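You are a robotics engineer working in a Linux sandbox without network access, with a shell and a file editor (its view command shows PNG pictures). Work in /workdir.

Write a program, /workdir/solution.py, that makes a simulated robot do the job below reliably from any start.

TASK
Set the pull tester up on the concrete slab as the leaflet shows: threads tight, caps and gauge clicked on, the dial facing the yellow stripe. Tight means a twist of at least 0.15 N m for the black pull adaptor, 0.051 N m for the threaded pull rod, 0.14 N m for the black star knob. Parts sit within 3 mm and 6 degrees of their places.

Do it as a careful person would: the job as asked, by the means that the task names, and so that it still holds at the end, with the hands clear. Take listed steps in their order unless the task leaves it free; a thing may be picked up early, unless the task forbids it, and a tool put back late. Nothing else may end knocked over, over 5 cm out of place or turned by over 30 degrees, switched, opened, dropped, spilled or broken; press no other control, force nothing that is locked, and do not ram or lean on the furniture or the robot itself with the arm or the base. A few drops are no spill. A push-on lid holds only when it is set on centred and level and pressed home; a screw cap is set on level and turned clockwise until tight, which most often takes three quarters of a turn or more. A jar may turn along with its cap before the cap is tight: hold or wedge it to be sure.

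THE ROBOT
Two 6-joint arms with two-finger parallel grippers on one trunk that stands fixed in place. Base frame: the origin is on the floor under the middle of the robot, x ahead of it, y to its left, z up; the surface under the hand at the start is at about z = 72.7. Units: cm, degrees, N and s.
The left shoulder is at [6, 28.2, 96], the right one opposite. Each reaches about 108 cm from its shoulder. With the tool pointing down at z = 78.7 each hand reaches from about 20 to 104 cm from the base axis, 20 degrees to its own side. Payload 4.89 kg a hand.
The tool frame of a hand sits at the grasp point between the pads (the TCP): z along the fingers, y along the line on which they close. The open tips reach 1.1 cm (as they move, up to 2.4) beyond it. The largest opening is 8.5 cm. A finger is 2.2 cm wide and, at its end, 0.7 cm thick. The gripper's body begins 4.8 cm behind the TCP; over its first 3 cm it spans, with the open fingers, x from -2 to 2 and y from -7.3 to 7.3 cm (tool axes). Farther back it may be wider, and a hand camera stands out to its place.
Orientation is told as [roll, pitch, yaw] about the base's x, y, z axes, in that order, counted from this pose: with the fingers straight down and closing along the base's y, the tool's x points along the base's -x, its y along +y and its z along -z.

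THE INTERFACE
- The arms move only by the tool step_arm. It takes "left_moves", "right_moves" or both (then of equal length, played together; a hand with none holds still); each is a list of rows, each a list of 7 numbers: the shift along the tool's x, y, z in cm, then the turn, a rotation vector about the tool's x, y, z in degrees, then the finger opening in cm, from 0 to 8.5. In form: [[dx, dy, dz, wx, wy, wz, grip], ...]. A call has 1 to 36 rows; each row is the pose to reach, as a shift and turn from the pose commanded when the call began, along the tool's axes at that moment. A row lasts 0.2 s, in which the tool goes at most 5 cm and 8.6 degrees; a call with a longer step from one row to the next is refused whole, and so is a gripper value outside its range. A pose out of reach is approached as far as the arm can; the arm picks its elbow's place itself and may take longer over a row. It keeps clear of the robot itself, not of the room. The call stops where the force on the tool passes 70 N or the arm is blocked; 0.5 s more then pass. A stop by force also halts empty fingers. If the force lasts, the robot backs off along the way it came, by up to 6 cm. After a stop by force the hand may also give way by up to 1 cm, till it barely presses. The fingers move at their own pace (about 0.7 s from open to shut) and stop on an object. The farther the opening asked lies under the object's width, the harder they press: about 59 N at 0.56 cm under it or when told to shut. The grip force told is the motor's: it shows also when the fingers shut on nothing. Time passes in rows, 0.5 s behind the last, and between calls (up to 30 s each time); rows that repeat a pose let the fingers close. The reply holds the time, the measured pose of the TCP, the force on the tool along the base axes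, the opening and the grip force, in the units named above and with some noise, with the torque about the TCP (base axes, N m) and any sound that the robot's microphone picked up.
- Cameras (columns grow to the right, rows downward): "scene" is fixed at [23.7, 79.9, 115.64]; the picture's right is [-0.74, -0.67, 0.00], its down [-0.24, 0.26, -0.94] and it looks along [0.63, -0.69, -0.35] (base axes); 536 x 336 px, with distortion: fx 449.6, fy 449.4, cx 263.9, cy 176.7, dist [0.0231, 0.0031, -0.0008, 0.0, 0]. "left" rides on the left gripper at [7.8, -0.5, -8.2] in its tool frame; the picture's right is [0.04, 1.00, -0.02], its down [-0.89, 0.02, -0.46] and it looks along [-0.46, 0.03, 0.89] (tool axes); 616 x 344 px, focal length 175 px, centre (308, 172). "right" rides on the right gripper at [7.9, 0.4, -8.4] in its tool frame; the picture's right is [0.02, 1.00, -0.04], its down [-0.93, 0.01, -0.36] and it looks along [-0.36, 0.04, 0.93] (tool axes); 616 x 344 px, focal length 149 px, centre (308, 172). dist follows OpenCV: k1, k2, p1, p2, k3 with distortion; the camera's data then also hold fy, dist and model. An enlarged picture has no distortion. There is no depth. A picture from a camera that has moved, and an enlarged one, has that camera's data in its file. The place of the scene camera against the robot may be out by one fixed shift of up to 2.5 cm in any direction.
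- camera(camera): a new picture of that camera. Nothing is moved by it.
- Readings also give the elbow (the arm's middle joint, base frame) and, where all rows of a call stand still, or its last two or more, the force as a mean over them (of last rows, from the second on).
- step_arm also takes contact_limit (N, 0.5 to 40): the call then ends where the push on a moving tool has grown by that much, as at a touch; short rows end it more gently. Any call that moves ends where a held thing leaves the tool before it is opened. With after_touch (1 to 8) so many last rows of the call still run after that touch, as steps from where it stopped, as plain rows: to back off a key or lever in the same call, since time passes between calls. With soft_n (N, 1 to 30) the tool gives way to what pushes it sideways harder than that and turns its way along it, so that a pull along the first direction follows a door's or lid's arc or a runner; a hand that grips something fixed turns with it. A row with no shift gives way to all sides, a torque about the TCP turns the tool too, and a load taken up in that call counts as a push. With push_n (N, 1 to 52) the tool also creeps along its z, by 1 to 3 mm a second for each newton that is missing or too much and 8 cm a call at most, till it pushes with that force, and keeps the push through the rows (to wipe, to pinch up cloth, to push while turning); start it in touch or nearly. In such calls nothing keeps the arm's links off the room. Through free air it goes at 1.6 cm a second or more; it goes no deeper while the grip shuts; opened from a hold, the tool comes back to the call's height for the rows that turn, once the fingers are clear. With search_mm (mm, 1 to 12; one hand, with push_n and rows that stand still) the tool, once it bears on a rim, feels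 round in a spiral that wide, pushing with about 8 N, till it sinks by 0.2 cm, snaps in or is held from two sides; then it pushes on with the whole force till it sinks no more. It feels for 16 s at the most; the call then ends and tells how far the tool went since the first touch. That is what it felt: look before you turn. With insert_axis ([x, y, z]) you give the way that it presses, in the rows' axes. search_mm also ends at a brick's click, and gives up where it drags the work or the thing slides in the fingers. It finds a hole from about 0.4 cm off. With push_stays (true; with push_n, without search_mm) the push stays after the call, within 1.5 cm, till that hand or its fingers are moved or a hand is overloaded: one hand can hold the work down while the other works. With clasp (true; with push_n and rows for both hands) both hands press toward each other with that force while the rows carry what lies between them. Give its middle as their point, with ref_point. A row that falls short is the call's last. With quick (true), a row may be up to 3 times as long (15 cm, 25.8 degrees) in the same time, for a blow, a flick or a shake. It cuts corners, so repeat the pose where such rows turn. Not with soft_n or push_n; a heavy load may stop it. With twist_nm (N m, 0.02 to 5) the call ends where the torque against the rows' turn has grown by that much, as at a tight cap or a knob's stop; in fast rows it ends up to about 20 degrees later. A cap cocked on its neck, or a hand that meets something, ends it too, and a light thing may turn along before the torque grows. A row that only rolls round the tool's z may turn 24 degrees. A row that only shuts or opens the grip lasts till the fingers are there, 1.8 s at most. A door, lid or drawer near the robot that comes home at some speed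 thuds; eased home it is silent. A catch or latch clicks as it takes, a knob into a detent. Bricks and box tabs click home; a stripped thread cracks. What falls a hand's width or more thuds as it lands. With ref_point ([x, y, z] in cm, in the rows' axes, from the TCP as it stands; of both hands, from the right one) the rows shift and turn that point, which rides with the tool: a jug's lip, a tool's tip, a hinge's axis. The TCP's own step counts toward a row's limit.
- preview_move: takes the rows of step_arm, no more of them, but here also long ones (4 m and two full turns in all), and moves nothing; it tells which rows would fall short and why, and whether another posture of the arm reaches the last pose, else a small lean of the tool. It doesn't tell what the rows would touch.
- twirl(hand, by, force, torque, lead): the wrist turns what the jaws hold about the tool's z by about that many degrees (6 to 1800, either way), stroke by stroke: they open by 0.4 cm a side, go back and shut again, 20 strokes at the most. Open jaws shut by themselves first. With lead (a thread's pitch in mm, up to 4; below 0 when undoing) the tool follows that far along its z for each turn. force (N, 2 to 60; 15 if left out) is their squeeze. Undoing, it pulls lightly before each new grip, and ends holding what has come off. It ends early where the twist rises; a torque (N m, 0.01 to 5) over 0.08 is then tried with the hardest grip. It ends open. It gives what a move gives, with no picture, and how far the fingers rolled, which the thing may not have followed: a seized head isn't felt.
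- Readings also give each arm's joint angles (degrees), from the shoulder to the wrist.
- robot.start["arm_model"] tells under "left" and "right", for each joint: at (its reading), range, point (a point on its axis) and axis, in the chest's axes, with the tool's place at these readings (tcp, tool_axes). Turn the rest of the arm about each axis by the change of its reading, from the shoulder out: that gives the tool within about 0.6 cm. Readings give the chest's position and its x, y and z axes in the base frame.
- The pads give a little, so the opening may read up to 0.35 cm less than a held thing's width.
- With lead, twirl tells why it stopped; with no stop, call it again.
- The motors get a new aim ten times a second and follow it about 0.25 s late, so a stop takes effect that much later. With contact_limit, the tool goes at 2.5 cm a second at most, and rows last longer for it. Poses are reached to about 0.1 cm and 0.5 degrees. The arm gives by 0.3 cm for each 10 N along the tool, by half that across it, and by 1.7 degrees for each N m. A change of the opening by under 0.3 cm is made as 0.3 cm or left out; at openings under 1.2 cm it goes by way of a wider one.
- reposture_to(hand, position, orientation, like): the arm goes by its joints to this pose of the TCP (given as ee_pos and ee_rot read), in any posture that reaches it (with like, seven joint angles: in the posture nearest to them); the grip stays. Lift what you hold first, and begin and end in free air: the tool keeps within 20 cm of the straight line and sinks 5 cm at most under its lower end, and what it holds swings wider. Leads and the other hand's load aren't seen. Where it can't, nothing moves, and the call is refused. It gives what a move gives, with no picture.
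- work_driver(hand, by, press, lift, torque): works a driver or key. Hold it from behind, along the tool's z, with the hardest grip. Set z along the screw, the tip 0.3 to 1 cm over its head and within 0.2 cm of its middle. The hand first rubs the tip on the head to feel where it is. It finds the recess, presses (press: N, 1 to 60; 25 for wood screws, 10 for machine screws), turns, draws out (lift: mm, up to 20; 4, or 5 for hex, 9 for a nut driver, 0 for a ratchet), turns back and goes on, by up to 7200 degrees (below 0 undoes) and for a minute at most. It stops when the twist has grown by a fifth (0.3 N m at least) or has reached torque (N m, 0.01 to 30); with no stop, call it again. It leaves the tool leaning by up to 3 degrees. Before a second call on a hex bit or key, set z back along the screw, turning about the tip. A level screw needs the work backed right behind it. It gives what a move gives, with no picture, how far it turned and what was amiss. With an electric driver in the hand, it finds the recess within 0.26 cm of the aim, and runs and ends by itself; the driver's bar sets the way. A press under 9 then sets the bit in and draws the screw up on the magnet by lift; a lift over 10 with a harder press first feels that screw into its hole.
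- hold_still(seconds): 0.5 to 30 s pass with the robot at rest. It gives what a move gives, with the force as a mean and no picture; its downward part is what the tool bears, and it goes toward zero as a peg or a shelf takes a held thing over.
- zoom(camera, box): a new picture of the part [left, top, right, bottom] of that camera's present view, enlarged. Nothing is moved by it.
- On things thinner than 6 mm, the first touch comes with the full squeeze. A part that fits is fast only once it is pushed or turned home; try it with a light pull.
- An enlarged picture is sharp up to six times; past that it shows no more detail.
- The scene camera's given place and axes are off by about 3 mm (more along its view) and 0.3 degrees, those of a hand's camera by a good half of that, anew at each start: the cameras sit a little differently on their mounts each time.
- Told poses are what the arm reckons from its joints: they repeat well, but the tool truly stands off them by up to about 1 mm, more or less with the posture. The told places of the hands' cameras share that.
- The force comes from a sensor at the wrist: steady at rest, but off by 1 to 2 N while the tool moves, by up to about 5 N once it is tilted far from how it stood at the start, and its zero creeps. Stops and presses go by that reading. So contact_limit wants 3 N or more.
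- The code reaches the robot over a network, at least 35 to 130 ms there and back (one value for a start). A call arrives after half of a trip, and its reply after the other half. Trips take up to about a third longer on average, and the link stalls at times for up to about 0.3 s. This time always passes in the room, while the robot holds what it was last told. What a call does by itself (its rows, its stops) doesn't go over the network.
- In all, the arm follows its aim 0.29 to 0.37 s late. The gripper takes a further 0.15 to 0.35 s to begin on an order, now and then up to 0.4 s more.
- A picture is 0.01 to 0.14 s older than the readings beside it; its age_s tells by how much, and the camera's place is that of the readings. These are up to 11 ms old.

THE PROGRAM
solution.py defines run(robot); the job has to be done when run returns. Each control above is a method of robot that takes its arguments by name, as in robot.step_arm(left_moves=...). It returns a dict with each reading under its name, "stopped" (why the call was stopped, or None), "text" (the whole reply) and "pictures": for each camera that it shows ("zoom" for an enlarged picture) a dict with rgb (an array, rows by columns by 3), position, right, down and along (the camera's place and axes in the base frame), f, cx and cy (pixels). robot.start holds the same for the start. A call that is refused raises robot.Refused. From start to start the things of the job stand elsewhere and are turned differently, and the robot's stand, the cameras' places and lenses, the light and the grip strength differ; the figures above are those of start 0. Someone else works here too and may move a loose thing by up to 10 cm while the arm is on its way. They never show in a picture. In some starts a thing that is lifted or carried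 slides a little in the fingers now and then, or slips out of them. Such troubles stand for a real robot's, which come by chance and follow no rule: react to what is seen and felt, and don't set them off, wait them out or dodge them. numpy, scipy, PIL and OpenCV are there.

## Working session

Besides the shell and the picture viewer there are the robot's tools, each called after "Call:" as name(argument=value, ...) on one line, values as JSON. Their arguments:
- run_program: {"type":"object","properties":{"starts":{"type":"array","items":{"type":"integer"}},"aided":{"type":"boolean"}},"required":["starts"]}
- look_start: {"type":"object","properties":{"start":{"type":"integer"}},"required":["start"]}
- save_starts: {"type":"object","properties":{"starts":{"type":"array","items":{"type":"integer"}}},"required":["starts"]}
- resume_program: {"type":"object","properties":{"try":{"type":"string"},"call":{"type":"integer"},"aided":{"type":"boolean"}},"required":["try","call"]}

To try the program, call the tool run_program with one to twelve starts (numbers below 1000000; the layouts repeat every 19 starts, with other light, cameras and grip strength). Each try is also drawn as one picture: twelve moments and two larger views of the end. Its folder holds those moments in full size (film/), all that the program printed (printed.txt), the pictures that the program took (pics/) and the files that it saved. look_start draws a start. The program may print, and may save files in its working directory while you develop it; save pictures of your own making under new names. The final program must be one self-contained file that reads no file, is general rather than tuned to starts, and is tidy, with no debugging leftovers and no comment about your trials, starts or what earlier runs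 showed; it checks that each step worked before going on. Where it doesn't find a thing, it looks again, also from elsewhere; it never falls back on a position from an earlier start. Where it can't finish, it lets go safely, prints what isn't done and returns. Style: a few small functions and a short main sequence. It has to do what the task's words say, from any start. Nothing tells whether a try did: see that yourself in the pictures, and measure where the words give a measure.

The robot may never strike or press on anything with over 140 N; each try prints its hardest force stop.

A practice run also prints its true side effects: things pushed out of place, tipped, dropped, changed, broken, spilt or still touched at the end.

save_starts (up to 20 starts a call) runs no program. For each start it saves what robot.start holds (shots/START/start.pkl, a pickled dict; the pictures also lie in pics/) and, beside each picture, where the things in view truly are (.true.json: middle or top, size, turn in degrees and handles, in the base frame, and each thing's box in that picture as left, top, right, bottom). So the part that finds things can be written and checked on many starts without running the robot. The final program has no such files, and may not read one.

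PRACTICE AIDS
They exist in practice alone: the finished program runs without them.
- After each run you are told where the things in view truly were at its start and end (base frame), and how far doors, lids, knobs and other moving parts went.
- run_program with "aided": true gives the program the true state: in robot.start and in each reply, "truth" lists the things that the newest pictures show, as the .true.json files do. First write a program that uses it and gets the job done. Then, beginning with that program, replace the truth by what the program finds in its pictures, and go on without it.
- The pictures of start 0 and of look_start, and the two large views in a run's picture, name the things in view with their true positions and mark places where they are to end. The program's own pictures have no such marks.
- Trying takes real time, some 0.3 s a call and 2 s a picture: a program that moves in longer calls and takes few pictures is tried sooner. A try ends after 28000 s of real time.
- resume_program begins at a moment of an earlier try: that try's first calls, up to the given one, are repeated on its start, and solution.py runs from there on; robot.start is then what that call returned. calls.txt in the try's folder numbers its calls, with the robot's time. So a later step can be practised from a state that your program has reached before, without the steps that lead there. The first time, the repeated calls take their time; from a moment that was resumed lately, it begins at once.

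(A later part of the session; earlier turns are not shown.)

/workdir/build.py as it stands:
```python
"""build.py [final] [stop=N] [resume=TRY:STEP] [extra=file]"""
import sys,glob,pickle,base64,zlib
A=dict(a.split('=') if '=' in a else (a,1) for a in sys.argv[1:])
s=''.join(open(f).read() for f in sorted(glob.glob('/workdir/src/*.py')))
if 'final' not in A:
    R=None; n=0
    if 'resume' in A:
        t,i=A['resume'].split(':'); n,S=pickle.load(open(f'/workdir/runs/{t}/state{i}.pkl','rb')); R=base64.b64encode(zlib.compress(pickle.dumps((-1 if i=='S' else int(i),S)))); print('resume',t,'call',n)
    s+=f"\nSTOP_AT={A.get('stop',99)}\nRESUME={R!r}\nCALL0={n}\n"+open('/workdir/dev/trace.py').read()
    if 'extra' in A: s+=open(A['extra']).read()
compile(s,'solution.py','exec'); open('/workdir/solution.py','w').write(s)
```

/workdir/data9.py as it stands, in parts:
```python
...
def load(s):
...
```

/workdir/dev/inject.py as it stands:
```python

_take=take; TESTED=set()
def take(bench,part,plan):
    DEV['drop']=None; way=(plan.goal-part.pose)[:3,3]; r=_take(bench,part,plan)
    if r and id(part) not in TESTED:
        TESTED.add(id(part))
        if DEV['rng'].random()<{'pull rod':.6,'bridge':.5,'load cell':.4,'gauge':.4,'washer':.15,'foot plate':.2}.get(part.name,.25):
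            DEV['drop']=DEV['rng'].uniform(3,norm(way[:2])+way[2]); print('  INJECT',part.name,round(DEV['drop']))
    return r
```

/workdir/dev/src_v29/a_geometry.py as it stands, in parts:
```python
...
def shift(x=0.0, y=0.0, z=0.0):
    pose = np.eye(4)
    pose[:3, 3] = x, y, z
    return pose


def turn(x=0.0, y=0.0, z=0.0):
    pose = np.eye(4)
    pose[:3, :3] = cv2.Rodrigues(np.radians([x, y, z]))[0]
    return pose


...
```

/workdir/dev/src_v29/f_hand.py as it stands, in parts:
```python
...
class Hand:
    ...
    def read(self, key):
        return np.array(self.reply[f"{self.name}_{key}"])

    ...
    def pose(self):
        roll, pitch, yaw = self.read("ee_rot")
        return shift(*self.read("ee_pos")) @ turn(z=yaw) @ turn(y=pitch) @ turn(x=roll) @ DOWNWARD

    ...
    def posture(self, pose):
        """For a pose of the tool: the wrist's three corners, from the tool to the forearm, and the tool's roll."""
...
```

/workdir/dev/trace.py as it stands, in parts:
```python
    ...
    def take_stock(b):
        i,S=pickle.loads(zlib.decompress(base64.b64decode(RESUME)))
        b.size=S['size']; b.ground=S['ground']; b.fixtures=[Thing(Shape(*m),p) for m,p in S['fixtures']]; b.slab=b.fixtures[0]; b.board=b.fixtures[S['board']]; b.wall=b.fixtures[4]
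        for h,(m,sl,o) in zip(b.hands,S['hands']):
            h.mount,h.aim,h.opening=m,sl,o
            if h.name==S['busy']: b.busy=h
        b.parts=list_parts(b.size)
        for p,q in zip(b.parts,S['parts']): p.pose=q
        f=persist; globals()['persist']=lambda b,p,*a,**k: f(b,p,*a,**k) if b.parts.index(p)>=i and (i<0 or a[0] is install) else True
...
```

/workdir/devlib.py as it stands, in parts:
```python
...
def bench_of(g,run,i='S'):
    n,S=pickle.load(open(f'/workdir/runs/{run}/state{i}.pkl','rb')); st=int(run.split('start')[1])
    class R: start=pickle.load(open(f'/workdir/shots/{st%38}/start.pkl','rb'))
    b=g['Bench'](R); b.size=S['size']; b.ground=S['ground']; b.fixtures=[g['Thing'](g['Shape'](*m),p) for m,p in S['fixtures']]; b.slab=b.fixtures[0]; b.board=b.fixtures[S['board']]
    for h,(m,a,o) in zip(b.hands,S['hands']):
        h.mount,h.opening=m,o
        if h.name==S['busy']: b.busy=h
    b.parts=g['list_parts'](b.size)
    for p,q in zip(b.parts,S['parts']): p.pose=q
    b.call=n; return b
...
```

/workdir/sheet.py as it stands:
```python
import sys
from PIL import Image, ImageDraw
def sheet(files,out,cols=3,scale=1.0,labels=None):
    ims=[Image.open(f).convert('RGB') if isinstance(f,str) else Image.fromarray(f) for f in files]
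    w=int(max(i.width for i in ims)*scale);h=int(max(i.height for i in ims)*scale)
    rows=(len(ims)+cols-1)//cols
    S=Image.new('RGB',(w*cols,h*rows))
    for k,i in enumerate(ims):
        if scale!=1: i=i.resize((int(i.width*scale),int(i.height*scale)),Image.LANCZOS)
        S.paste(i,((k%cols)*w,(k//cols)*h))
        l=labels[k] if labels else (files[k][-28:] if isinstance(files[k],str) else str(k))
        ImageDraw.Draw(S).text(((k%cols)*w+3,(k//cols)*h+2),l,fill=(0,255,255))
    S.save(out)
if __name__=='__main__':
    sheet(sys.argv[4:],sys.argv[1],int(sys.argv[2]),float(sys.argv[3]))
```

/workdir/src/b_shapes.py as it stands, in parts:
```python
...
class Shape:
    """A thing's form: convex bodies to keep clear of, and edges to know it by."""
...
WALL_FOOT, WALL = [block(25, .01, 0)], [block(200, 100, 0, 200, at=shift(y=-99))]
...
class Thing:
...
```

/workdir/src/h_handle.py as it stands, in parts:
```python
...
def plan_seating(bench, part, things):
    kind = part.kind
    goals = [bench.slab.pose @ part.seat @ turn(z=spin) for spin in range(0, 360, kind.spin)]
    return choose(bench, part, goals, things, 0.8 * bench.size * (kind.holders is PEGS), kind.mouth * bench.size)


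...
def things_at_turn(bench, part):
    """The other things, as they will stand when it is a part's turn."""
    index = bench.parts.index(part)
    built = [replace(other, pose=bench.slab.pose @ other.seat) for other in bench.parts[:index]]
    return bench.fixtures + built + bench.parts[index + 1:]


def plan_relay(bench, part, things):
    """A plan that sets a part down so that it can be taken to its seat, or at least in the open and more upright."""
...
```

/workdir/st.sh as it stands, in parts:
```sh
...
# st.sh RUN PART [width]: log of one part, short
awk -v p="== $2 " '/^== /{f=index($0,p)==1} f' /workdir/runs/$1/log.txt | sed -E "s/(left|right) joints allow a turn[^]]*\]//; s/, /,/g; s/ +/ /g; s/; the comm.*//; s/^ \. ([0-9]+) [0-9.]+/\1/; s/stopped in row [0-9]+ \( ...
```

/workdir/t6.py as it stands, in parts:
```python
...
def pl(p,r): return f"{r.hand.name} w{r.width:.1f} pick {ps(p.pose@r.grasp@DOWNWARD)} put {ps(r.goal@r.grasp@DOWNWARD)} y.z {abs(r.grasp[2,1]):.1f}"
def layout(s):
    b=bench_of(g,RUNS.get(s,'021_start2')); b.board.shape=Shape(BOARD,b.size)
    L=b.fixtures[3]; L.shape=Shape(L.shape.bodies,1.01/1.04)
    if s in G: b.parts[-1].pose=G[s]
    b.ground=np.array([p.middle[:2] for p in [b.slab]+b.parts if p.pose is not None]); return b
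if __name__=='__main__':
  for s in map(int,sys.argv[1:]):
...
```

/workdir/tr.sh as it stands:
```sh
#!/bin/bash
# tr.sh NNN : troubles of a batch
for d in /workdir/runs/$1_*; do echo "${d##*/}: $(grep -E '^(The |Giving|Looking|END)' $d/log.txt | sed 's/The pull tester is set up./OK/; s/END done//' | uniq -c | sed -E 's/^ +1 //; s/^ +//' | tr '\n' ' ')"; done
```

```bash
cd /workdir && python3 - <<'E'
s=open('t6.py').read()
a=s.index('def layout'); b=s.index("if __name__")
s=s[:a]+'''WALLS=pickle.load(open('walls.pkl','rb'))
def layout(s):
    run,F=WALLS[s]; b=bench_of(g,run); b.fixtures=[Thing(Shape(m),p) for m,p in F]; b.slab,_,b.board,_,b.wall=b.fixtures
    b.fixtures.append(Thing(Shape(WALL), shift(b.ground[:, 0].max() + 19) @ turn(z=90))); return b
'''+s[b:]
open('t6.py','w').write(s)
s=open('devlib.py').read().replace("b.board=b.fixtures[S['board']]","b.board=b.fixtures[S['board']]; b.wall=b.fixtures[4]"); open('devlib.py','w').write(s)
E
cat > t37.py <<'E'
from t6 import *
b=layout(12); p=[p for p in b.parts if p.name=='cap' and p.pose[0,3]<30][0]
for xy in ([25.06,-47.24],[23.5,-50],[25,-35],[22,-44],[28,-49]):
    p.pose[:2,3]=xy; r=plan_seating(b,p,things_at_turn(b,p)) or plan_relay(b,p,things_at_turn(b,p)); print(xy,r and pl(p,r), r and r.hand.posture(p.pose@r.grasp)[0][2])
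E
python3 t37.py; (OMP_NUM_THREADS=1 python3 t6.py 0 1 2 3 4 5 6 7 8 > o1.txt 2>&1 & OMP_NUM_THREADS=1 python3 t6.py 9 10 11 12 13 14 15 16 17 18 > o2.txt 2>&1; wait); cat o1.txt o2.txt | grep -v cpu | cut -c1-140
```

```text
[25.06, -47.24] right w2.3 pick [ 26.3 -47.3  74.9] yaw -1 tilt 35 put [47.4  9.4 90.3] yaw 42 tilt 35 y.z 0.0 [ 25.856 -54.269  99.835]
[23.5, -50] right w2.3 pick [ 24.7 -50.   74.9] yaw -1 tilt 35 put [47.4  9.4 90.3] yaw 42 tilt 35 y.z 0.0 [ 23.567 -55.47   99.582]
[25, -35] right w2.3 pick [ 25.4 -35.1  74.9] yaw -11 tilt 35 put [46.8  8.8 90.4] yaw 42 tilt 35 y.z 0.0 [ 27.441 -48.186 100.458]
[22, -44] right w2.3 pick [ 23.4 -44.4  74.9] yaw -16 tilt 40 put [47.6  9.6 90.3] yaw 42 tilt 40 y.z 0.0 [ 24.28  -54.958  99.629]
[28, -49] right w2.3 pick [ 28.9 -49.   75. ] yaw -1 tilt 25 put [47.2  9.2 90.5] yaw 42 tilt 25 y.z 0.0 [ 23.804 -54.617 100.563]
-- 0 [85.   8.4 78.8] yaw -85 tilt 0
  EARLY
  relay cap left w2.2 pick [104.3   7.3  75.2] yaw 150 tilt 40 put [68.   0.5 75.2] yaw -90 tilt 40 y.z 0.0
  seat cap left w2.2 pick [67.8  2.1 75.4] yaw -20 tilt 5 put [85.6  1.6 90.3] yaw -40 tilt 5 y.z 0.0
  relay gauge right w5.1 pick [104.9 -13.5  75. ] yaw -135 tilt 40 put [68.1 10.1 75. ] yaw -120 tilt 40 y.z 0.9
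  seat gauge left w5.1 pick [68.8 10.6 75.4] yaw -60 tilt 25 put [77.3  8.5 94.6] yaw -25 tilt 65 y.z 0.0
-- 1 [57.7 -8.4 78.4] yaw -61 tilt 0
-- 2 [67.4 10.8 79.4] yaw -65 tilt 0
  relay gauge right w5.4 pick [ 69.2 -40.4  75.2] yaw 27 tilt 0 put [51.2  1.5 75.2] yaw 30 tilt 0 y.z 0.0
  seat gauge left w5.4 pick [50.5  1.1 75.4] yaw -150 tilt 35 put [60.2  8.3 96.1] yaw -20 tilt 55 y.z 0.0
-- 3 [59.5  8.1 78.2] yaw -55 tilt 0
-- 4 [65.   5.7 79.6] yaw -79 tilt 0
-- 5 [69.2  9.2 78.7] yaw -112 tilt 0
  missing cap
  relay gauge right w4.6 pick [ 72.4 -37.2  75.4] yaw -41 tilt 0 put [82.  -0.8 75.4] yaw -90 tilt 0 y.z 0.0
  seat gauge right w4.6 pick [82.  -1.8 75.5] yaw -90 tilt 35 put [62.6 10.8 93.4] yaw 23 tilt 55 y.z 0.0
-- 6 [66.1  4.5 80. ] yaw -84 tilt 0
-- 7 [63.3  7.2 78.5] yaw -75 tilt 0
  relay gauge right w5.0 pick [ 43.3 -27.7  74.8] yaw -20 tilt 0 put [43.3  1.6 74.8] yaw 30 tilt 0 y.z 0.0
  seat gauge left w5.0 pick [42.5  1.1 74.9] yaw -150 tilt 35 put [56.2  6.2 94.3] yaw -30 tilt 55 y.z 0.0
-- 8 [71.5  0.1 78.8] yaw -126 tilt 0
-- 9 [84.2  6.  79. ] yaw -76 tilt 0
  relay gauge right w5.4 pick [ 98.7 -22.5  75. ] yaw -148 tilt 10 put [69.4 -4.3 75. ] yaw 30 tilt 10 y.z 0.0
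  seat gauge left w5.4 pick [68.5 -4.9 74.9] yaw -150 tilt 35 put [76.5  4.7 95.8] yaw -16 tilt 55 y.z 0.0
-- 10 [73.5 15.4 79.9] yaw -73 tilt 0
  relay gauge right w5.2 pick [ 79.  -33.2  75.9] yaw 44 tilt 0 put [57.2  5.6 75.9] yaw 30 tilt 0 y.z 0.0
  seat gauge left w5.2 pick [56.5  5.1 76.1] yaw -150 tilt 35 put [66.1 13.8 96. ] yaw -13 tilt 55 y.z 0.0
-- 11 [43.6  9.5 78.3] yaw -99 tilt 0
  relay cap right w2.1 pick [ 34.8 -36.6  75.3] yaw -4 tilt 15 put [30.4 -7.7 75.3] yaw 30 tilt 15 y.z 0.0
  seat cap left w2.1 pick [30.  -8.  75.2] yaw -50 tilt 0 put [44.6 15.8 88.8] yaw -54 tilt 0 y.z 0.0
  relay gauge right w4.7 pick [ 28.  -27.3  75.1] yaw 55 tilt 20 put [63.5  1.7 75.1] yaw -35 tilt 20 y.z 0.6
  seat gauge left w4.7 pick [63.4  2.  75. ] yaw -0 tilt 25 put [36.5 10.3 92.8] yaw 6 tilt 65 y.z 0.0
-- 12 [46.2  1.4 78.7] yaw -93 tilt 0
  seat cap right w2.3 pick [ 24.9 -41.1  74.9] yaw -1 tilt 40 put [47.6  9.6 90.3] yaw 42 tilt 40 y.z 0.0
  relay gauge right w5.3 pick [ 34.1 -23.1  75.5] yaw 61 tilt 5 put [27.3 -8.4 74.5] yaw 30 tilt 5 y.z 0.0
  seat gauge left w5.3 pick [26.5 -8.9 74.7] yaw -150 tilt 35 put [38.6  2.4 95.2] yaw -33 tilt 55 y.z 0.0
-- 13 [76.2  7.2 80. ] yaw -92 tilt 0
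  relay gauge right w5.3 pick [91.9  1.7 76.2] yaw 175 tilt 15 put [59.7  8.6 76.2] yaw 30 tilt 15 y.z 0.9
  seat gauge left w5.3 pick [60.   8.2 76. ] yaw -90 tilt 35 put [68.5  7.8 96.6] yaw -17 tilt 55 y.z 0.0
-- 14 [61.9 -9.  80. ] yaw -91 tilt 0
-- 15 [75.1 -3.5 79.3] yaw -93 tilt 0
-- 16 [66.  10.1 79.8] yaw -65 tilt 0
-- 17 [62.4 11.3 77.8] yaw -132 tilt 0
-- 18 [60.2  5.1 79.5] yaw -49 tilt 0
```

```bash
cd /workdir && grep -E "matches|seek" runs/029_start43/log.txt | grep cap | cut -c1-170; cp -r src dev/src_v30; python3 build.py extra=dev/inject.py
```

```text
  matches [111 t=146 cpu=0.8] cap px6 q 0.65 [ 82.95 -12.11  73.1 ] yaw 0.3 tilt 0.0 err [ 0.05 -0.01 -0.01] true tilt 0
  matches [111 t=146 cpu=0.6] cap px6 q -0.05 [ 69.54 -12.91  75.53] yaw 95.6 tilt 0.0 err [-13.36  -0.81   2.41] true tilt 0
  matches [137 t=208 cpu=5.1] cap px5 q 0.68 [55.94  6.78 73.1 ] yaw 86.7 tilt 0.0 err [ 0.04 -0.02 -0.01] true tilt 0
  matches [150 t=228 cpu=4.9] cap px12 q 0.70 [55.96  6.89 73.1 ] yaw -152.7 tilt 0.0 err [ 0.06  0.09 -0.01] true tilt 0
  seek [150 t=228 cpu=10.5] cap [55.96  6.89 73.1 ] yaw -152.7 tilt 0.0 err [ 0.06  0.09 -0.01] true tilt 0
```

Call:
run_program(starts=[39,42,44,45,48,49,51,52,54], aided=true)

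```text
start 39: the program ran to its end; ended at 1695 s after 793 calls; force stops 0; side effects: none; picture: runs/030_start39/film.png
truly, at the start (base frame, cm): tester foot plate middle [40.7, 12.5, 73.2], turned -99.0 degrees; red tester bridge middle [52.5, 25.9, 73.7], turned -101.0 degrees; blue load cell middle [61.8, 11.7, 74.0], turned -161.0 degrees; tester leg middle [59.9, -27.7, 78.7], turned 24.0 degrees; bearing washer middle [52.6, -30.0, 74.5], turned -76.0 degrees; tester leg middle [61.2, -32.8, 78.7], turned -52.0 degrees; bearing washer middle [54.1, -36.0, 74.5], turned 94.0 degrees; brass ball cage middle [55.7, -42.0, 74.6], turned -60.0 degrees; black pull adaptor middle [79.3, -12.2, 74.2], turned 80.0 degrees; threaded pull rod middle [62.5, -37.9, 80.0], turned -76.0 degrees; black star knob middle [38.7, -46.0, 74.2], turned 154.0 degrees; load gauge middle [46.7, -34.7, 74.6], turned 97.0 degrees; black leg cap middle [42.3, -7.6, 73.5], turned 17.0 degrees; black leg cap middle [75.8, -27.7, 73.5], turned 135.0 degrees; concrete test slab middle [57.7, -8.4, 76.3], turned -61.0 degrees; pull tester leaflet middle [78.1, 13.2, 85.1], turned -88.0 degrees
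truly, at the end (base frame, cm): tester foot plate middle [57.6, -8.6, 78.9], turned -61.0 degrees; red tester bridge middle [57.6, -8.5, 86.1], turned 118.0 degrees; blue load cell middle [55.5, -9.7, 87.9], turned -62.0 degrees; tester leg middle [54.5, -2.8, 83.0], turned 37.0 degrees; bearing washer middle [57.7, -8.6, 89.5], turned -63.0 degrees; tester leg middle [60.7, -14.3, 83.0], turned 127.0 degrees; bearing washer middle [57.7, -8.6, 90.5], turned 119.0 degrees; brass ball cage middle [57.7, -8.6, 90.0], turned -25.0 degrees; black pull adaptor middle [57.6, -8.6, 79.9], turned -18.0 degrees; threaded pull rod middle [57.6, -8.6, 86.2], turned -146.0 degrees; black star knob middle [57.6, -8.6, 92.3], turned -24.0 degrees; load gauge middle [52.5, -11.3, 91.6], turned -63.0 degrees; black leg cap middle [60.7, -14.3, 87.4], turned -30.0 degrees; black leg cap middle [54.5, -2.8, 87.4], turned 120.0 degrees; tester parts board middle [54.1, -38.0, 73.9], turned -76.0 degrees

start 42: the program ran to its end; ended at 2207 s after 1100 calls; force stops 0; side effects: pt rod was dropped, not set down; pt bridge was dropped, not set down; pt cell was dropped, not set down; picture: runs/030_start42/film.png
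truly, at the start (base frame, cm): tester foot plate middle [48.3, 31.7, 74.0], turned -85.0 degrees; red tester bridge middle [69.1, 31.6, 74.5], turned 129.0 degrees; blue load cell middle [80.9, 28.2, 74.8], turned 179.0 degrees; tester leg middle [69.7, -16.4, 80.0], turned -11.0 degrees; bearing washer middle [63.6, -25.8, 75.4], turned 103.0 degrees; tester leg middle [71.3, -21.9, 80.0], turned 117.0 degrees; bearing washer middle [65.5, -32.3, 75.4], turned -71.0 degrees; brass ball cage middle [61.8, -19.2, 75.5], turned 103.0 degrees; black pull adaptor middle [48.2, 4.1, 75.1], turned -133.0 degrees; threaded pull rod middle [72.9, -27.5, 81.4], turned -65.0 degrees; black star knob middle [50.0, -14.4, 75.1], turned -76.0 degrees; load gauge middle [97.4, -12.8, 74.5], turned -104.0 degrees; black leg cap middle [96.2, -18.6, 74.3], turned 173.0 degrees; black leg cap middle [51.6, -7.4, 74.3], turned 48.0 degrees; concrete test slab middle [65.0, 5.7, 77.4], turned -80.0 degrees; tester parts board middle [63.7, -27.9, 74.8], turned -74.0 degrees
truly, at the end (base frame, cm): tester foot plate middle [64.9, 5.7, 80.3], turned -80.0 degrees; red tester bridge middle [64.9, 5.7, 88.1], turned 100.0 degrees; blue load cell middle [62.2, 5.2, 90.1], turned -80.0 degrees; tester leg middle [63.7, 12.7, 84.7], turned -8.0 degrees; bearing washer middle [65.0, 5.7, 93.0], turned 126.0 degrees; tester leg middle [66.2, -1.4, 84.7], turned -148.0 degrees; bearing washer middle [65.0, 5.7, 91.9], turned -44.0 degrees; brass ball cage middle [65.0, 5.7, 92.4], turned 129.0 degrees; black pull adaptor middle [65.0, 5.7, 81.4], turned -63.0 degrees; threaded pull rod middle [64.9, 5.7, 88.3], turned -166.0 degrees; black star knob middle [64.9, 5.7, 95.0], turned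 96.0 degrees; load gauge middle [58.5, 4.5, 94.2], turned -80.0 degrees; black leg cap middle [66.2, -1.4, 89.6], turned 167.0 degrees; black leg cap middle [63.7, 12.7, 89.6], turned -54.0 degrees

start 44: the program ran to its end; ended at 2238 s after 1080 calls; force stops 0; side effects: none; picture: runs/030_start44/film.png
truly, at the start (base frame, cm): tester foot plate middle [48.4, 28.0, 74.3], turned 62.0 degrees; red tester bridge middle [61.3, 33.8, 74.8], turned -77.0 degrees; blue load cell middle [77.3, 23.4, 75.2], turned -89.0 degrees; tester leg middle [75.6, -25.8, 80.4], turned 5.0 degrees; bearing washer middle [65.8, -15.5, 75.8], turned 107.0 degrees; tester leg middle [74.9, -19.9, 80.4], turned 92.0 degrees; bearing washer middle [66.6, -22.4, 75.8], turned -100.0 degrees; brass ball cage middle [67.4, -29.4, 75.8], turned 101.0 degrees; black pull adaptor middle [52.0, -38.5, 75.4], turned 19.0 degrees; threaded pull rod middle [74.3, -14.1, 81.9], turned 100.0 degrees; black star knob middle [57.5, -23.5, 76.4], turned -134.0 degrees; load gauge middle [63.1, -42.7, 74.9], turned -101.0 degrees; black leg cap middle [53.3, -1.6, 74.6], turned -164.0 degrees; black leg cap middle [46.9, -11.2, 74.6], turned -129.0 degrees; tester parts board middle [66.3, -24.6, 75.1], turned -84.0 degrees; concrete test slab middle [66.1, 4.5, 77.7], turned -84.0 degrees
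truly, at the end (base frame, cm): tester foot plate middle [66.1, 4.5, 80.7], turned -84.0 degrees; red tester bridge middle [66.0, 4.6, 88.7], turned -84.0 degrees; blue load cell middle [63.3, 4.3, 90.8], turned -84.0 degrees; tester leg middle [65.3, 11.8, 85.2], turned 86.0 degrees; bearing washer middle [66.1, 4.5, 93.7], turned 74.0 degrees; tester leg middle [66.8, -2.7, 85.2], turned 135.0 degrees; bearing washer middle [66.1, 4.5, 92.6], turned -80.0 degrees; brass ball cage middle [66.1, 4.5, 93.2], turned 141.0 degrees; black pull adaptor middle [66.1, 4.5, 81.8], turned -86.0 degrees; threaded pull rod middle [66.1, 4.5, 88.9], turned 113.0 degrees; black star knob middle [66.1, 4.5, 95.7], turned 172.0 degrees; load gauge middle [63.1, -42.7, 74.9], turned -101.0 degrees; black leg cap middle [66.8, -2.7, 90.2], turned -126.0 degrees; black leg cap middle [65.3, 11.8, 90.2], turned -98.0 degrees

start 45: the program ran to its end; ended at 2090 s after 977 calls; force stops 0; side effects: none; picture: runs/030_start45/film.png
truly, at the start (base frame, cm): tester foot plate middle [43.0, 30.6, 73.1], turned -120.0 degrees; red tester bridge middle [56.0, 37.4, 73.5], turned -107.0 degrees; blue load cell middle [69.9, 30.9, 73.9], turned -114.0 degrees; tester leg middle [69.4, -14.3, 78.8], turned 126.0 degrees; bearing washer middle [61.1, -21.1, 74.4], turned 106.0 degrees; tester leg middle [69.1, -25.4, 78.8], turned 116.0 degrees; bearing washer middle [60.9, -27.7, 74.4], turned 106.0 degrees; brass ball cage middle [61.3, -14.6, 74.5], turned 96.0 degrees; black pull adaptor middle [46.5, 14.2, 74.1], turned 68.0 degrees; threaded pull rod middle [69.2, -19.9, 80.2], turned 48.0 degrees; black star knob middle [57.6, -39.2, 74.1], turned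 -50.0 degrees; load gauge middle [44.0, -28.1, 73.6], turned -110.0 degrees; black leg cap middle [42.3, -9.6, 73.3], turned 150.0 degrees; black leg cap middle [43.6, -14.9, 73.3], turned 72.0 degrees; tester parts board middle [60.6, -23.1, 73.8], turned -92.0 degrees; concrete test slab middle [63.4, 7.2, 76.3], turned -75.0 degrees
truly, at the end (base frame, cm): tester foot plate middle [63.4, 7.2, 79.1], turned 105.0 degrees; red tester bridge middle [63.4, 7.2, 86.6], turned 105.0 degrees; blue load cell middle [60.9, 6.6, 88.6], turned -76.0 degrees; tester leg middle [61.6, 13.8, 83.4], turned 125.0 degrees; bearing washer middle [63.4, 7.2, 90.3], turned 132.0 degrees; tester leg middle [65.1, 0.6, 83.4], turned 172.0 degrees; bearing washer middle [63.4, 7.2, 91.4], turned 138.0 degrees; brass ball cage middle [63.4, 7.2, 90.8], turned 107.0 degrees; black pull adaptor middle [63.4, 7.2, 80.2], turned 118.0 degrees; threaded pull rod middle [63.4, 7.2, 86.8], turned -131.0 degrees; black star knob middle [63.3, 7.2, 93.2], turned -72.0 degrees; load gauge middle [57.4, 5.7, 92.5], turned -74.0 degrees; black leg cap middle [61.6, 13.8, 88.1], turned -178.0 degrees; black leg cap middle [65.1, 0.6, 88.1], turned 130.0 degrees; tester parts board middle [60.6, -23.1, 73.8], turned -92.0 degrees

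start 48: the program ran to its end; ended at 2619 s after 1439 calls; force stops 0; side effects: none; picture: runs/030_start48/film.png
truly, at the start (base frame, cm): tester foot plate middle [55.5, 40.2, 74.3], turned -90.0 degrees; red tester bridge middle [68.1, 53.4, 74.8], turned -108.0 degrees; blue load cell middle [79.9, 37.5, 75.1], turned -85.0 degrees; tester leg middle [84.3, -6.0, 80.2], turned 81.0 degrees; bearing washer middle [76.6, -13.9, 75.7], turned -86.0 degrees; tester leg middle [84.8, -11.7, 80.2], turned 87.0 degrees; bearing washer middle [77.2, -20.6, 75.7], turned -90.0 degrees; brass ball cage middle [76.1, -7.2, 75.7], turned 109.0 degrees; black pull adaptor middle [60.5, -35.8, 75.3], turned 41.0 degrees; threaded pull rod middle [85.2, -17.3, 81.6], turned -85.0 degrees; black star knob middle [57.1, -7.4, 75.3], turned 131.0 degrees; load gauge middle [79.7, -32.7, 74.8], turned -44.0 degrees; black leg cap middle [56.9, -20.9, 74.5], turned 40.0 degrees; black leg cap middle [98.7, -19.3, 74.5], turned 44.0 degrees; concrete test slab middle [73.5, 15.4, 77.6], turned -73.0 degrees; tester parts board middle [76.3, -16.0, 75.1], turned -85.0 degrees
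truly, at the end (base frame, cm): tester foot plate middle [73.4, 15.4, 80.5], turned 107.0 degrees; red tester bridge middle [68.1, 53.4, 74.8], turned -108.0 degrees; blue load cell middle [79.9, 37.5, 75.1], turned -85.0 degrees; tester leg middle [71.4, 22.1, 84.8], turned 99.0 degrees; bearing washer middle [76.6, -13.9, 75.7], turned -86.0 degrees; tester leg middle [120.1, 15.8, 74.8], turned -165.0 degrees; bearing washer middle [77.2, -20.6, 75.7], turned -90.0 degrees; brass ball cage middle [76.1, -7.2, 75.7], turned 109.0 degrees; black pull adaptor middle [73.5, 15.4, 81.5], turned -52.0 degrees; threaded pull rod middle [73.5, 15.4, 88.4], turned 140.0 degrees; black star knob middle [57.1, -7.4, 75.3], turned 131.0 degrees; load gauge middle [79.7, -32.7, 74.8], turned -44.0 degrees; black leg cap middle [56.9, -20.9, 74.5], turned 40.0 degrees; black leg cap middle [98.7, -19.3, 74.5], turned 44.0 degrees

start 49: the program ran to its end; ended at 865 s after 497 calls; force stops 0; side effects: none; picture: runs/030_start49/film.png
truly, at the start (base frame, cm): tester foot plate middle [28.9, 19.5, 73.2], turned -121.0 degrees; red tester bridge middle [47.8, 34.5, 73.6], turned -44.0 degrees; blue load cell middle [39.2, 48.9, 74.0], turned -106.0 degrees; tester leg middle [55.9, -19.1, 78.6], turned -125.0 degrees; bearing washer middle [48.3, -9.3, 74.5], turned -91.0 degrees; tester leg middle [55.9, -13.9, 78.6], turned -89.0 degrees; bearing washer middle [48.4, -21.5, 74.5], turned 79.0 degrees; brass ball cage middle [48.4, -15.4, 74.5], turned -89.0 degrees; black pull adaptor middle [56.3, 10.0, 74.2], turned 178.0 degrees; threaded pull rod middle [55.8, -8.7, 79.9], turned 151.0 degrees; black star knob middle [40.9, -15.3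, 75.0], turned 9.0 degrees; load gauge middle [27.7, -28.9, 73.7], turned -179.0 degrees; black leg cap middle [71.6, 2.1, 73.5], turned 59.0 degrees; black leg cap middle [34.2, -36.6, 73.5], turned -135.0 degrees; pull tester leaflet middle [71.9, 32.7, 86.4], turned -91.0 degrees; tester parts board middle [47.9, -17.3, 73.9], turned -89.0 degrees
truly, at the end (base frame, cm): tester foot plate middle [43.5, 9.5, 78.9], turned -99.0 degrees; red tester bridge middle [47.8, 34.5, 73.6], turned -44.0 degrees; blue load cell middle [39.2, 48.9, 74.0], turned -106.0 degrees; tester leg middle [55.9, -19.1, 78.6], turned -125.0 degrees; bearing washer middle [48.3, -9.4, 74.5], turned -91.0 degrees; tester leg middle [55.9, -13.9, 78.6], turned -89.0 degrees; bearing washer middle [48.4, -21.5, 74.5], turned 79.0 degrees; brass ball cage middle [48.4, -15.4, 74.5], turned -89.0 degrees; black pull adaptor middle [43.6, 9.5, 79.8], turned -151.0 degrees; threaded pull rod middle [45.5, 11.6, 80.0], turned -103.0 degrees; black star knob middle [40.9, -15.3, 75.0], turned 9.0 degrees; load gauge middle [27.7, -28.9, 73.7], turned -179.0 degrees; black leg cap middle [71.6, 2.1, 73.5], turned 59.0 degrees; black leg cap middle [34.2, -36.6, 73.5], turned -135.0 degrees; concrete test slab middle [43.6, 9.5, 76.2], turned -99.0 degrees; tester parts board middle [47.9, -17.3, 73.9], turned -89.0 degrees

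start 51: the program ran to its end; ended at 2109 s after 995 calls; force stops 0; side effects: none; picture: runs/030_start51/film.png
truly, at the start (base frame, cm): tester foot plate middle [60.6, 31.2, 74.3], turned 110.0 degrees; red tester bridge middle [74.1, 32.7, 74.8], turned -47.0 degrees; blue load cell middle [89.8, 47.3, 75.1], turned 170.0 degrees; tester leg middle [78.1, -18.1, 80.4], turned 45.0 degrees; bearing washer middle [69.4, -13.0, 75.7], turned -83.0 degrees; tester leg middle [78.3, -23.9, 80.4], turned 157.0 degrees; bearing washer middle [69.6, -19.9, 75.7], turned 97.0 degrees; brass ball cage middle [69.8, -26.9, 75.8], turned 92.0 degrees; black pull adaptor middle [101.6, -26.6, 75.3], turned -149.0 degrees; threaded pull rod middle [77.9, -12.2, 81.8], turned 178.0 degrees; black star knob middle [75.1, -41.0, 75.3], turned -12.0 degrees; load gauge middle [90.9, 0.7, 74.8], turned 142.0 degrees; black leg cap middle [93.2, -16.5, 74.5], turned -85.0 degrees; black leg cap middle [59.0, -13.6, 75.5], turned -133.0 degrees; tester parts board middle [69.1, -22.1, 75.1], turned -88.0 degrees; concrete test slab middle [76.3, 7.1, 77.7], turned -92.0 degrees
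truly, at the end (base frame, cm): tester foot plate middle [76.3, 7.0, 80.7], turned 89.0 degrees; red tester bridge middle [76.3, 7.0, 88.6], turned -91.0 degrees; blue load cell middle [73.5, 7.1, 90.7], turned -91.0 degrees; tester leg middle [76.4, 14.2, 85.2], turned 46.0 degrees; bearing washer middle [76.3, 7.0, 92.4], turned -145.0 degrees; tester leg middle [76.2, -0.3, 85.2], turned -161.0 degrees; bearing washer middle [76.3, 7.0, 93.6], turned 117.0 degrees; brass ball cage middle [76.4, 7.0, 93.0], turned 132.0 degrees; black pull adaptor middle [76.3, 7.0, 81.8], turned -100.0 degrees; threaded pull rod middle [76.3, 7.0, 88.8], turned 170.0 degrees; black star knob middle [76.3, 7.0, 95.6], turned -126.0 degrees; load gauge middle [69.6, 7.1, 94.8], turned -91.0 degrees; black leg cap middle [76.2, -0.3, 90.1], turned -61.0 degrees; black leg cap middle [76.4, 14.2, 90.1], turned -157.0 degrees

start 52: the program ran to its end; ended at 2878 s after 1531 calls; force stops 0; side effects: none; picture: runs/030_start52/film.png
truly, at the start (base frame, cm): tester foot plate middle [52.2, 34.5, 74.3], turned 32.0 degrees; red tester bridge middle [46.0, -1.8, 74.8], turned 103.0 degrees; blue load cell middle [60.7, 18.7, 75.2], turned 179.0 degrees; tester leg middle [65.1, -39.0, 80.3], turned -124.0 degrees; bearing washer middle [56.0, -36.8, 75.7], turned -79.0 degrees; tester leg middle [63.9, -33.4, 80.3], turned -86.0 degrees; bearing washer middle [57.5, -43.4, 75.7], turned 83.0 degrees; brass ball cage middle [54.6, -30.1, 75.8], turned 85.0 degrees; black pull adaptor middle [40.0, -44.0, 75.4], turned -91.0 degrees; threaded pull rod middle [62.6, -27.8, 81.7], turned 7.0 degrees; black star knob middle [62.3, -58.7, 75.4], turned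 39.0 degrees; load gauge middle [79.3, -37.3, 74.9], turned -164.0 degrees; black leg cap middle [41.7, -25.6, 74.6], turned -17.0 degrees; black leg cap middle [55.2, -48.3, 75.5], turned 76.0 degrees; concrete test slab middle [62.0, -9.0, 77.7], turned -92.0 degrees; tester parts board middle [56.0, -38.9, 75.1], turned -77.0 degrees
truly, at the end (base frame, cm): tester foot plate middle [62.0, -9.1, 80.6], turned -92.0 degrees; red tester bridge middle [46.0, -1.8, 74.8], turned 103.0 degrees; blue load cell middle [60.7, 18.7, 75.2], turned 179.0 degrees; tester leg middle [65.1, -39.0, 80.3], turned -124.0 degrees; bearing washer middle [56.0, -36.8, 75.7], turned -79.0 degrees; tester leg middle [55.4, -22.6, 74.9], turned 88.0 degrees; bearing washer middle [57.5, -43.4, 75.7], turned 83.0 degrees; brass ball cage middle [54.6, -30.1, 75.8], turned 85.0 degrees; black pull adaptor middle [62.0, -9.0, 81.7], turned 45.0 degrees; threaded pull rod middle [62.0, -9.0, 88.6], turned -17.0 degrees; black star knob middle [62.3, -58.7, 75.4], turned 39.0 degrees; load gauge middle [79.3, -37.3, 74.9], turned -164.0 degrees; black leg cap middle [41.7, -25.6, 74.6], turned -17.0 degrees; black leg cap middle [55.2, -48.3, 75.5], turned 76.0 degrees; tester parts board middle [56.0, -38.9, 75.1], turned -77.0 degrees

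start 54: the program ran to its end; ended at 1746 s after 962 calls; force stops 0; side effects: none; picture: runs/030_start54/film.png
truly, at the start (base frame, cm): tester foot plate middle [49.2, 28.7, 74.5], turned -81.0 degrees; red tester bridge middle [70.4, 37.6, 75.0], turned 77.0 degrees; blue load cell middle [45.2, 45.1, 75.3], turned 171.0 degrees; tester leg middle [72.8, -20.2, 80.1], turned -88.0 degrees; bearing washer middle [64.9, -20.9, 75.9], turned 80.0 degrees; tester leg middle [72.9, -25.6, 80.1], turned -87.0 degrees; bearing washer middle [65.3, -33.7, 75.9], turned 97.0 degrees; brass ball cage middle [65.1, -27.3, 75.9], turned -88.0 degrees; black pull adaptor middle [54.2, -9.1, 75.5], turned 21.0 degrees; threaded pull rod middle [73.1, -31.0, 81.5], turned -88.0 degrees; black star knob middle [48.3, -36.2, 75.5], turned -19.0 degrees; load gauge middle [84.9, -16.4, 75.0], turned -127.0 degrees; black leg cap middle [47.3, -8.4, 74.8], turned -71.0 degrees; black leg cap middle [50.0, -16.0, 74.8], turned 179.0 degrees; tester parts board middle [64.7, -29.3, 75.3], turned -88.0 degrees; concrete test slab middle [66.0, 10.1, 77.7], turned -65.0 degrees
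truly, at the end (base frame, cm): tester foot plate middle [66.0, 10.1, 80.4], turned 115.0 degrees; red tester bridge middle [66.0, 10.1, 87.8], turned -65.0 degrees; blue load cell middle [63.7, 9.0, 89.7], turned -65.0 degrees; tester leg middle [68.8, 4.0, 84.6], turned -28.0 degrees; bearing washer middle [65.9, 10.1, 91.3], turned 101.0 degrees; tester leg middle [63.2, 16.1, 84.6], turned 19.0 degrees; bearing washer middle [65.3, -33.7, 75.9], turned 97.0 degrees; brass ball cage middle [61.8, -4.8, 74.2], turned -63.0 degrees; black pull adaptor middle [66.0, 10.1, 81.4], turned 151.0 degrees; threaded pull rod middle [66.0, 10.1, 87.9], turned -151.0 degrees; black star knob middle [48.3, -36.2, 75.5], turned -19.0 degrees; load gauge middle [84.9, -16.4, 75.0], turned -127.0 degrees; black leg cap middle [63.2, 16.1, 89.2], turned -62.0 degrees; black leg cap middle [68.8, 4.0, 89.2], turned -125.0 degrees
```

```bash
cd /workdir; ./tr.sh 030 | cut -c1-900; grep -c INJECTED runs/030_*/log.txt
```

```text
030_start39: The leg: it slipped out of the fingers. The load cell: it doesn't lie as it did. The load cell: it slipped out of the fingers. OK  
030_start42: The adaptor: it slipped out of the fingers. The pull rod: it slipped out of the fingers. The leg: it slipped out of the fingers. The bridge: it slipped out of the fingers. The cap: something is in the fingers' way. The cap: it slipped out of the fingers. The load cell: it slipped out of the fingers. The star knob: it doesn't lie as it did. OK  
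030_start44: The foot plate: it slipped out of the fingers. The adaptor: it slipped out of the fingers. 2 The gauge: it didn't get onto its seat. 3 The gauge: it doesn't lie as it did. The gauge: it didn't get onto its seat. The gauge: it doesn't lie as it did. The gauge: it didn't get onto its seat. Giving up, since the gauge can't be put in place. Not in place: gauge.  
030_start45: The pull rod: it slipped out of the fingers. The bridge: it slipped out of the fingers. The cap: it doesn't lie as it did. The load cell: it slipped out of the fingers. The star knob: it slipped out of the fingers. OK  
030_start48: The leg: it slipped out of the fingers. The leg: neither hand has a way to take it. The leg: it doesn't lie as it did. The leg: neither hand has a way to take it. 2 The leg: the fingers didn't close on it. 2 The leg: it doesn't lie as it did. Giving up, since the leg can't be put in place. Not in place: leg, bridge, cap, cap, load cell, washer, ball cage, washer, star knob, gauge.  
030_start49: The adaptor: it doesn't lie as it did. The pull rod: it slipped out of the fingers. Giving up, since the pull rod can't be found. Not in place: pull rod, leg, leg, bridge, cap, cap, load cell, washer, ball cage, washer, star knob, gauge.  
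030_start51: The pull rod: it slipped out of the fingers. The cap: it slipped out of the fingers. The load cell: it slipped out of the fingers. The washer: it slipped out of the fingers. The gauge: it doesn't lie as it did. OK  
030_start52: The pull rod: it slipped out of the fingers. The leg: it slipped out of the fingers. 7 The leg: it doesn't lie as it did. Giving up, since the leg can't be put in place. Not in place: leg, leg, bridge, cap, cap, load cell, washer, ball cage, washer, star knob, gauge.  
030_start54: The foot plate: it slipped out of the fingers. The bridge: it slipped out of the fingers. The cap: it slipped out of the fingers. The load cell: it slipped out of the fingers. The ball cage: it slipped out of the fingers. 7 The ball cage: neither hand has a way to take it. Giving up, since the ball cage can't be put in place. Not in place: ball cage, washer, star knob, gauge.  
runs/030_start39/log.txt:2
runs/030_start42/log.txt:5
runs/030_start44/log.txt:2
runs/030_start45/log.txt:4
runs/030_start48/log.txt:1
runs/030_start49/log.txt:1
runs/030_start51/log.txt:4
runs/030_start52/log.txt:2
runs/030_start54/log.txt:5
```

```bash
cd /workdir && grep -E "gauge" runs/030_start44/log.txt | grep -v "^      \. " | sed -E 's/ t=[0-9]+ cpu=[0-9.]+//; s/ +/ /g' | cut -c1-190 | head -34
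```

```text
 matches [109] gauge px6 q 0.60 [ 61.98 -42.33 74.78] yaw 169.4 tilt 90.0 err [ 0.09 0.14 -0.12] true tilt 90
== 13 gauge call 676 t=1432.8
 plan_seating [676] gauge right grasp [-1.93 -0. 0.18] pick [ 61.81 -42.3 76.7 ] yaw -10.6 tilt 35.0 put [58.7 2.15 96.33] yaw -113.6 tilt 55.0
 inspect [680] gauge q [0.42 0.43 0.16] [ 61.98 -42.49 74.78] yaw -15.9 tilt 90.0 err [-2.29 0.55 -0.12] true tilt 90
 plan_seating [680] gauge right grasp [-1.56 -0. 0.41] pick [ 62.38 -42.6 76.34] yaw -15.9 tilt 25.0 put [58.22 2.99 96.56] yaw 36.4 tilt 65.0
 inspect [684] gauge q [0.72 0.73 0.12] [ 61.92 -42.48 74.78] yaw 169.2 tilt 90.0 err [ 0.02 -0.01 -0.12] true tilt 90
 plan_seating [684] gauge right grasp [-1.47 0. -0.41] pick [ 62.32 -42.56 76.25] yaw -10.8 tilt 25.0 put [58.89 2.57 95.75] yaw -113.6 tilt 65.0
 inspect [688] gauge q [0.56 0.56 0.12] [ 61.95 -42.5 74.78] yaw 97.7 tilt 90.0 err [-0.98 -1.01 -0.12] true tilt 90
 plan_seating [688] gauge right grasp [-1.24 -0. 0.55] pick [ 61.88 -41.96 76.01] yaw 97.7 tilt 35.0 put [58.48 3.18 96.7 ] yaw 36.4 tilt 55.0
 inspect [692] gauge q [0.61 0.64 0.09] [ 61.9 -42.5 74.78] yaw 169.5 tilt 90.0 err [ 0.01 -0.02 -0.12] true tilt 90
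 plan_seating [692] gauge right grasp [-1.47 -0. -0.41] pick [ 62.3 -42.57 76.25] yaw -10.5 tilt 25.0 put [58.89 2.57 95.75] yaw -113.6 tilt 65.0
 inspect [696] gauge q [0.53 0.53 0.11] [ 61.97 -42.51 74.78] yaw 100.9 tilt 90.0 err [-0.9 -1.01 -0.12] true tilt 90
 plan_seating [696] gauge right grasp [-1.24 0. 0.55] pick [ 61.87 -41.98 76.01] yaw 100.9 tilt 35.0 put [58.48 3.18 96.7 ] yaw 36.4 tilt 55.0
 inspect [700] gauge q [0.62 0.66 0.1 ] [ 61.91 -42.49 74.78] yaw 169.3 tilt 90.0 err [ 0.01 -0.02 -0.12] true tilt 90
 plan_seating [700] gauge right grasp [-1.47 0. -0.41] pick [ 62.31 -42.56 76.25] yaw -10.7 tilt 25.0 put [58.89 2.57 95.75] yaw -113.6 tilt 65.0
 inspect [704] gauge q [0.51 0.57 0.15] [ 61.99 -42.53 74.78] yaw 94.1 tilt 90.0 err [-1.02 -1.05 -0.12] true tilt 90
The gauge: it didn't get onto its seat.
 matches [730] gauge px5 q 0.60 [ 61.97 -42.39 74.78] yaw 169.6 tilt 90.0 err [ 0.07 0.09 -0.12] true tilt 90
 matches [740] gauge px7 q 0.57 [ 61.92 -42.33 74.78] yaw 105.4 tilt 90.0 err [ 0.02 0.13 -0.12] true tilt 90
 seek [740] gauge [ 61.92 -42.33 74.78] yaw 105.4 tilt 90.0 err [ 0.02 0.13 -0.12] true tilt 90
 plan_seating [740] gauge right grasp [-1.93 -0. 0.18] pick [ 61.75 -42.3 76.7 ] yaw -11.1 tilt 35.0 put [58.68 2.08 96.33] yaw -114.0 tilt 55.0
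 inspect [746] gauge q [0.43 0.43 0.17] [ 61.98 -42.5 74.78] yaw -79.8 tilt 90.0 err [-2.29 0.54 -0.12] true tilt 90
 plan_seating [746] gauge right grasp [-1.56 -0. 0.41] pick [ 62.38 -42.62 76.34] yaw -16.3 tilt 25.0 put [58.22 2.96 96.56] yaw 36.4 tilt 65.0
 inspect [750] gauge q [0.7 0.71 0.12] [ 61.93 -42.49 74.78] yaw 105.8 tilt 90.0 err [ 0.03 -0.02 -0.12] true tilt 90
 plan_seating [750] gauge right grasp [-1.47 -0. -0.41] pick [ 62.33 -42.57 76.25] yaw -10.7 tilt 25.0 put [58.89 2.54 95.75] yaw -113.6 tilt 65.0
 inspect [754] gauge q [0.53 0.53 0.11] [ 61.98 -42.51 74.78] yaw 36.0 tilt 90.0 err [-0.92 -1.02 -0.12] true tilt 90
 plan_seating [754] gauge right grasp [-1.24 0. 0.55] pick [ 61.89 -41.97 76.01] yaw 99.5 tilt 35.0 put [58.48 3.15 96.7 ] yaw 36.4 tilt 55.0
 inspect [758] gauge q [0.62 0.66 0.1 ] [ 61.89 -42.51 74.78] yaw 106.0 tilt 90.0 err [-0.01 -0.03 -0.12] true tilt 90
 plan_seating [758] gauge right grasp [-1.47 -0. -0.41] pick [ 62.29 -42.58 76.25] yaw -10.5 tilt 25.0 put [58.89 2.54 95.75] yaw -113.6 tilt 65.0
 inspect [762] gauge q [0.56 0.56 0.14] [ 61.97 -42.49 74.78] yaw 33.9 tilt 90.0 err [-0.98 -1.01 -0.12] true tilt 90
 plan_seating [762] gauge right grasp [-1.24 -0. 0.55] pick [ 61.9 -41.95 76.01] yaw 97.3 tilt 35.0 put [58.48 3.15 96.7 ] yaw 36.4 tilt 55.0
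 inspect [766] gauge q [0.6 0.63 0.1 ] [ 61.91 -42.5 74.78] yaw 106.0 tilt 90.0 err [ 0.01 -0.03 -0.12] true tilt 90
 plan_seating [766] gauge right grasp [-1.47 -0. -0.41] pick [ 62.31 -42.58 76.25] yaw -10.5 tilt 25.0 put [58.89 2.54 95.75] yaw -113.6 tilt 65.0
 inspect [770] gauge q [0.55 0.55 0.15] [ 62. -42.51 74.78] yaw 34.0 tilt 90.0 err [-0.94 -1.02 -0.12] true tilt 90
```

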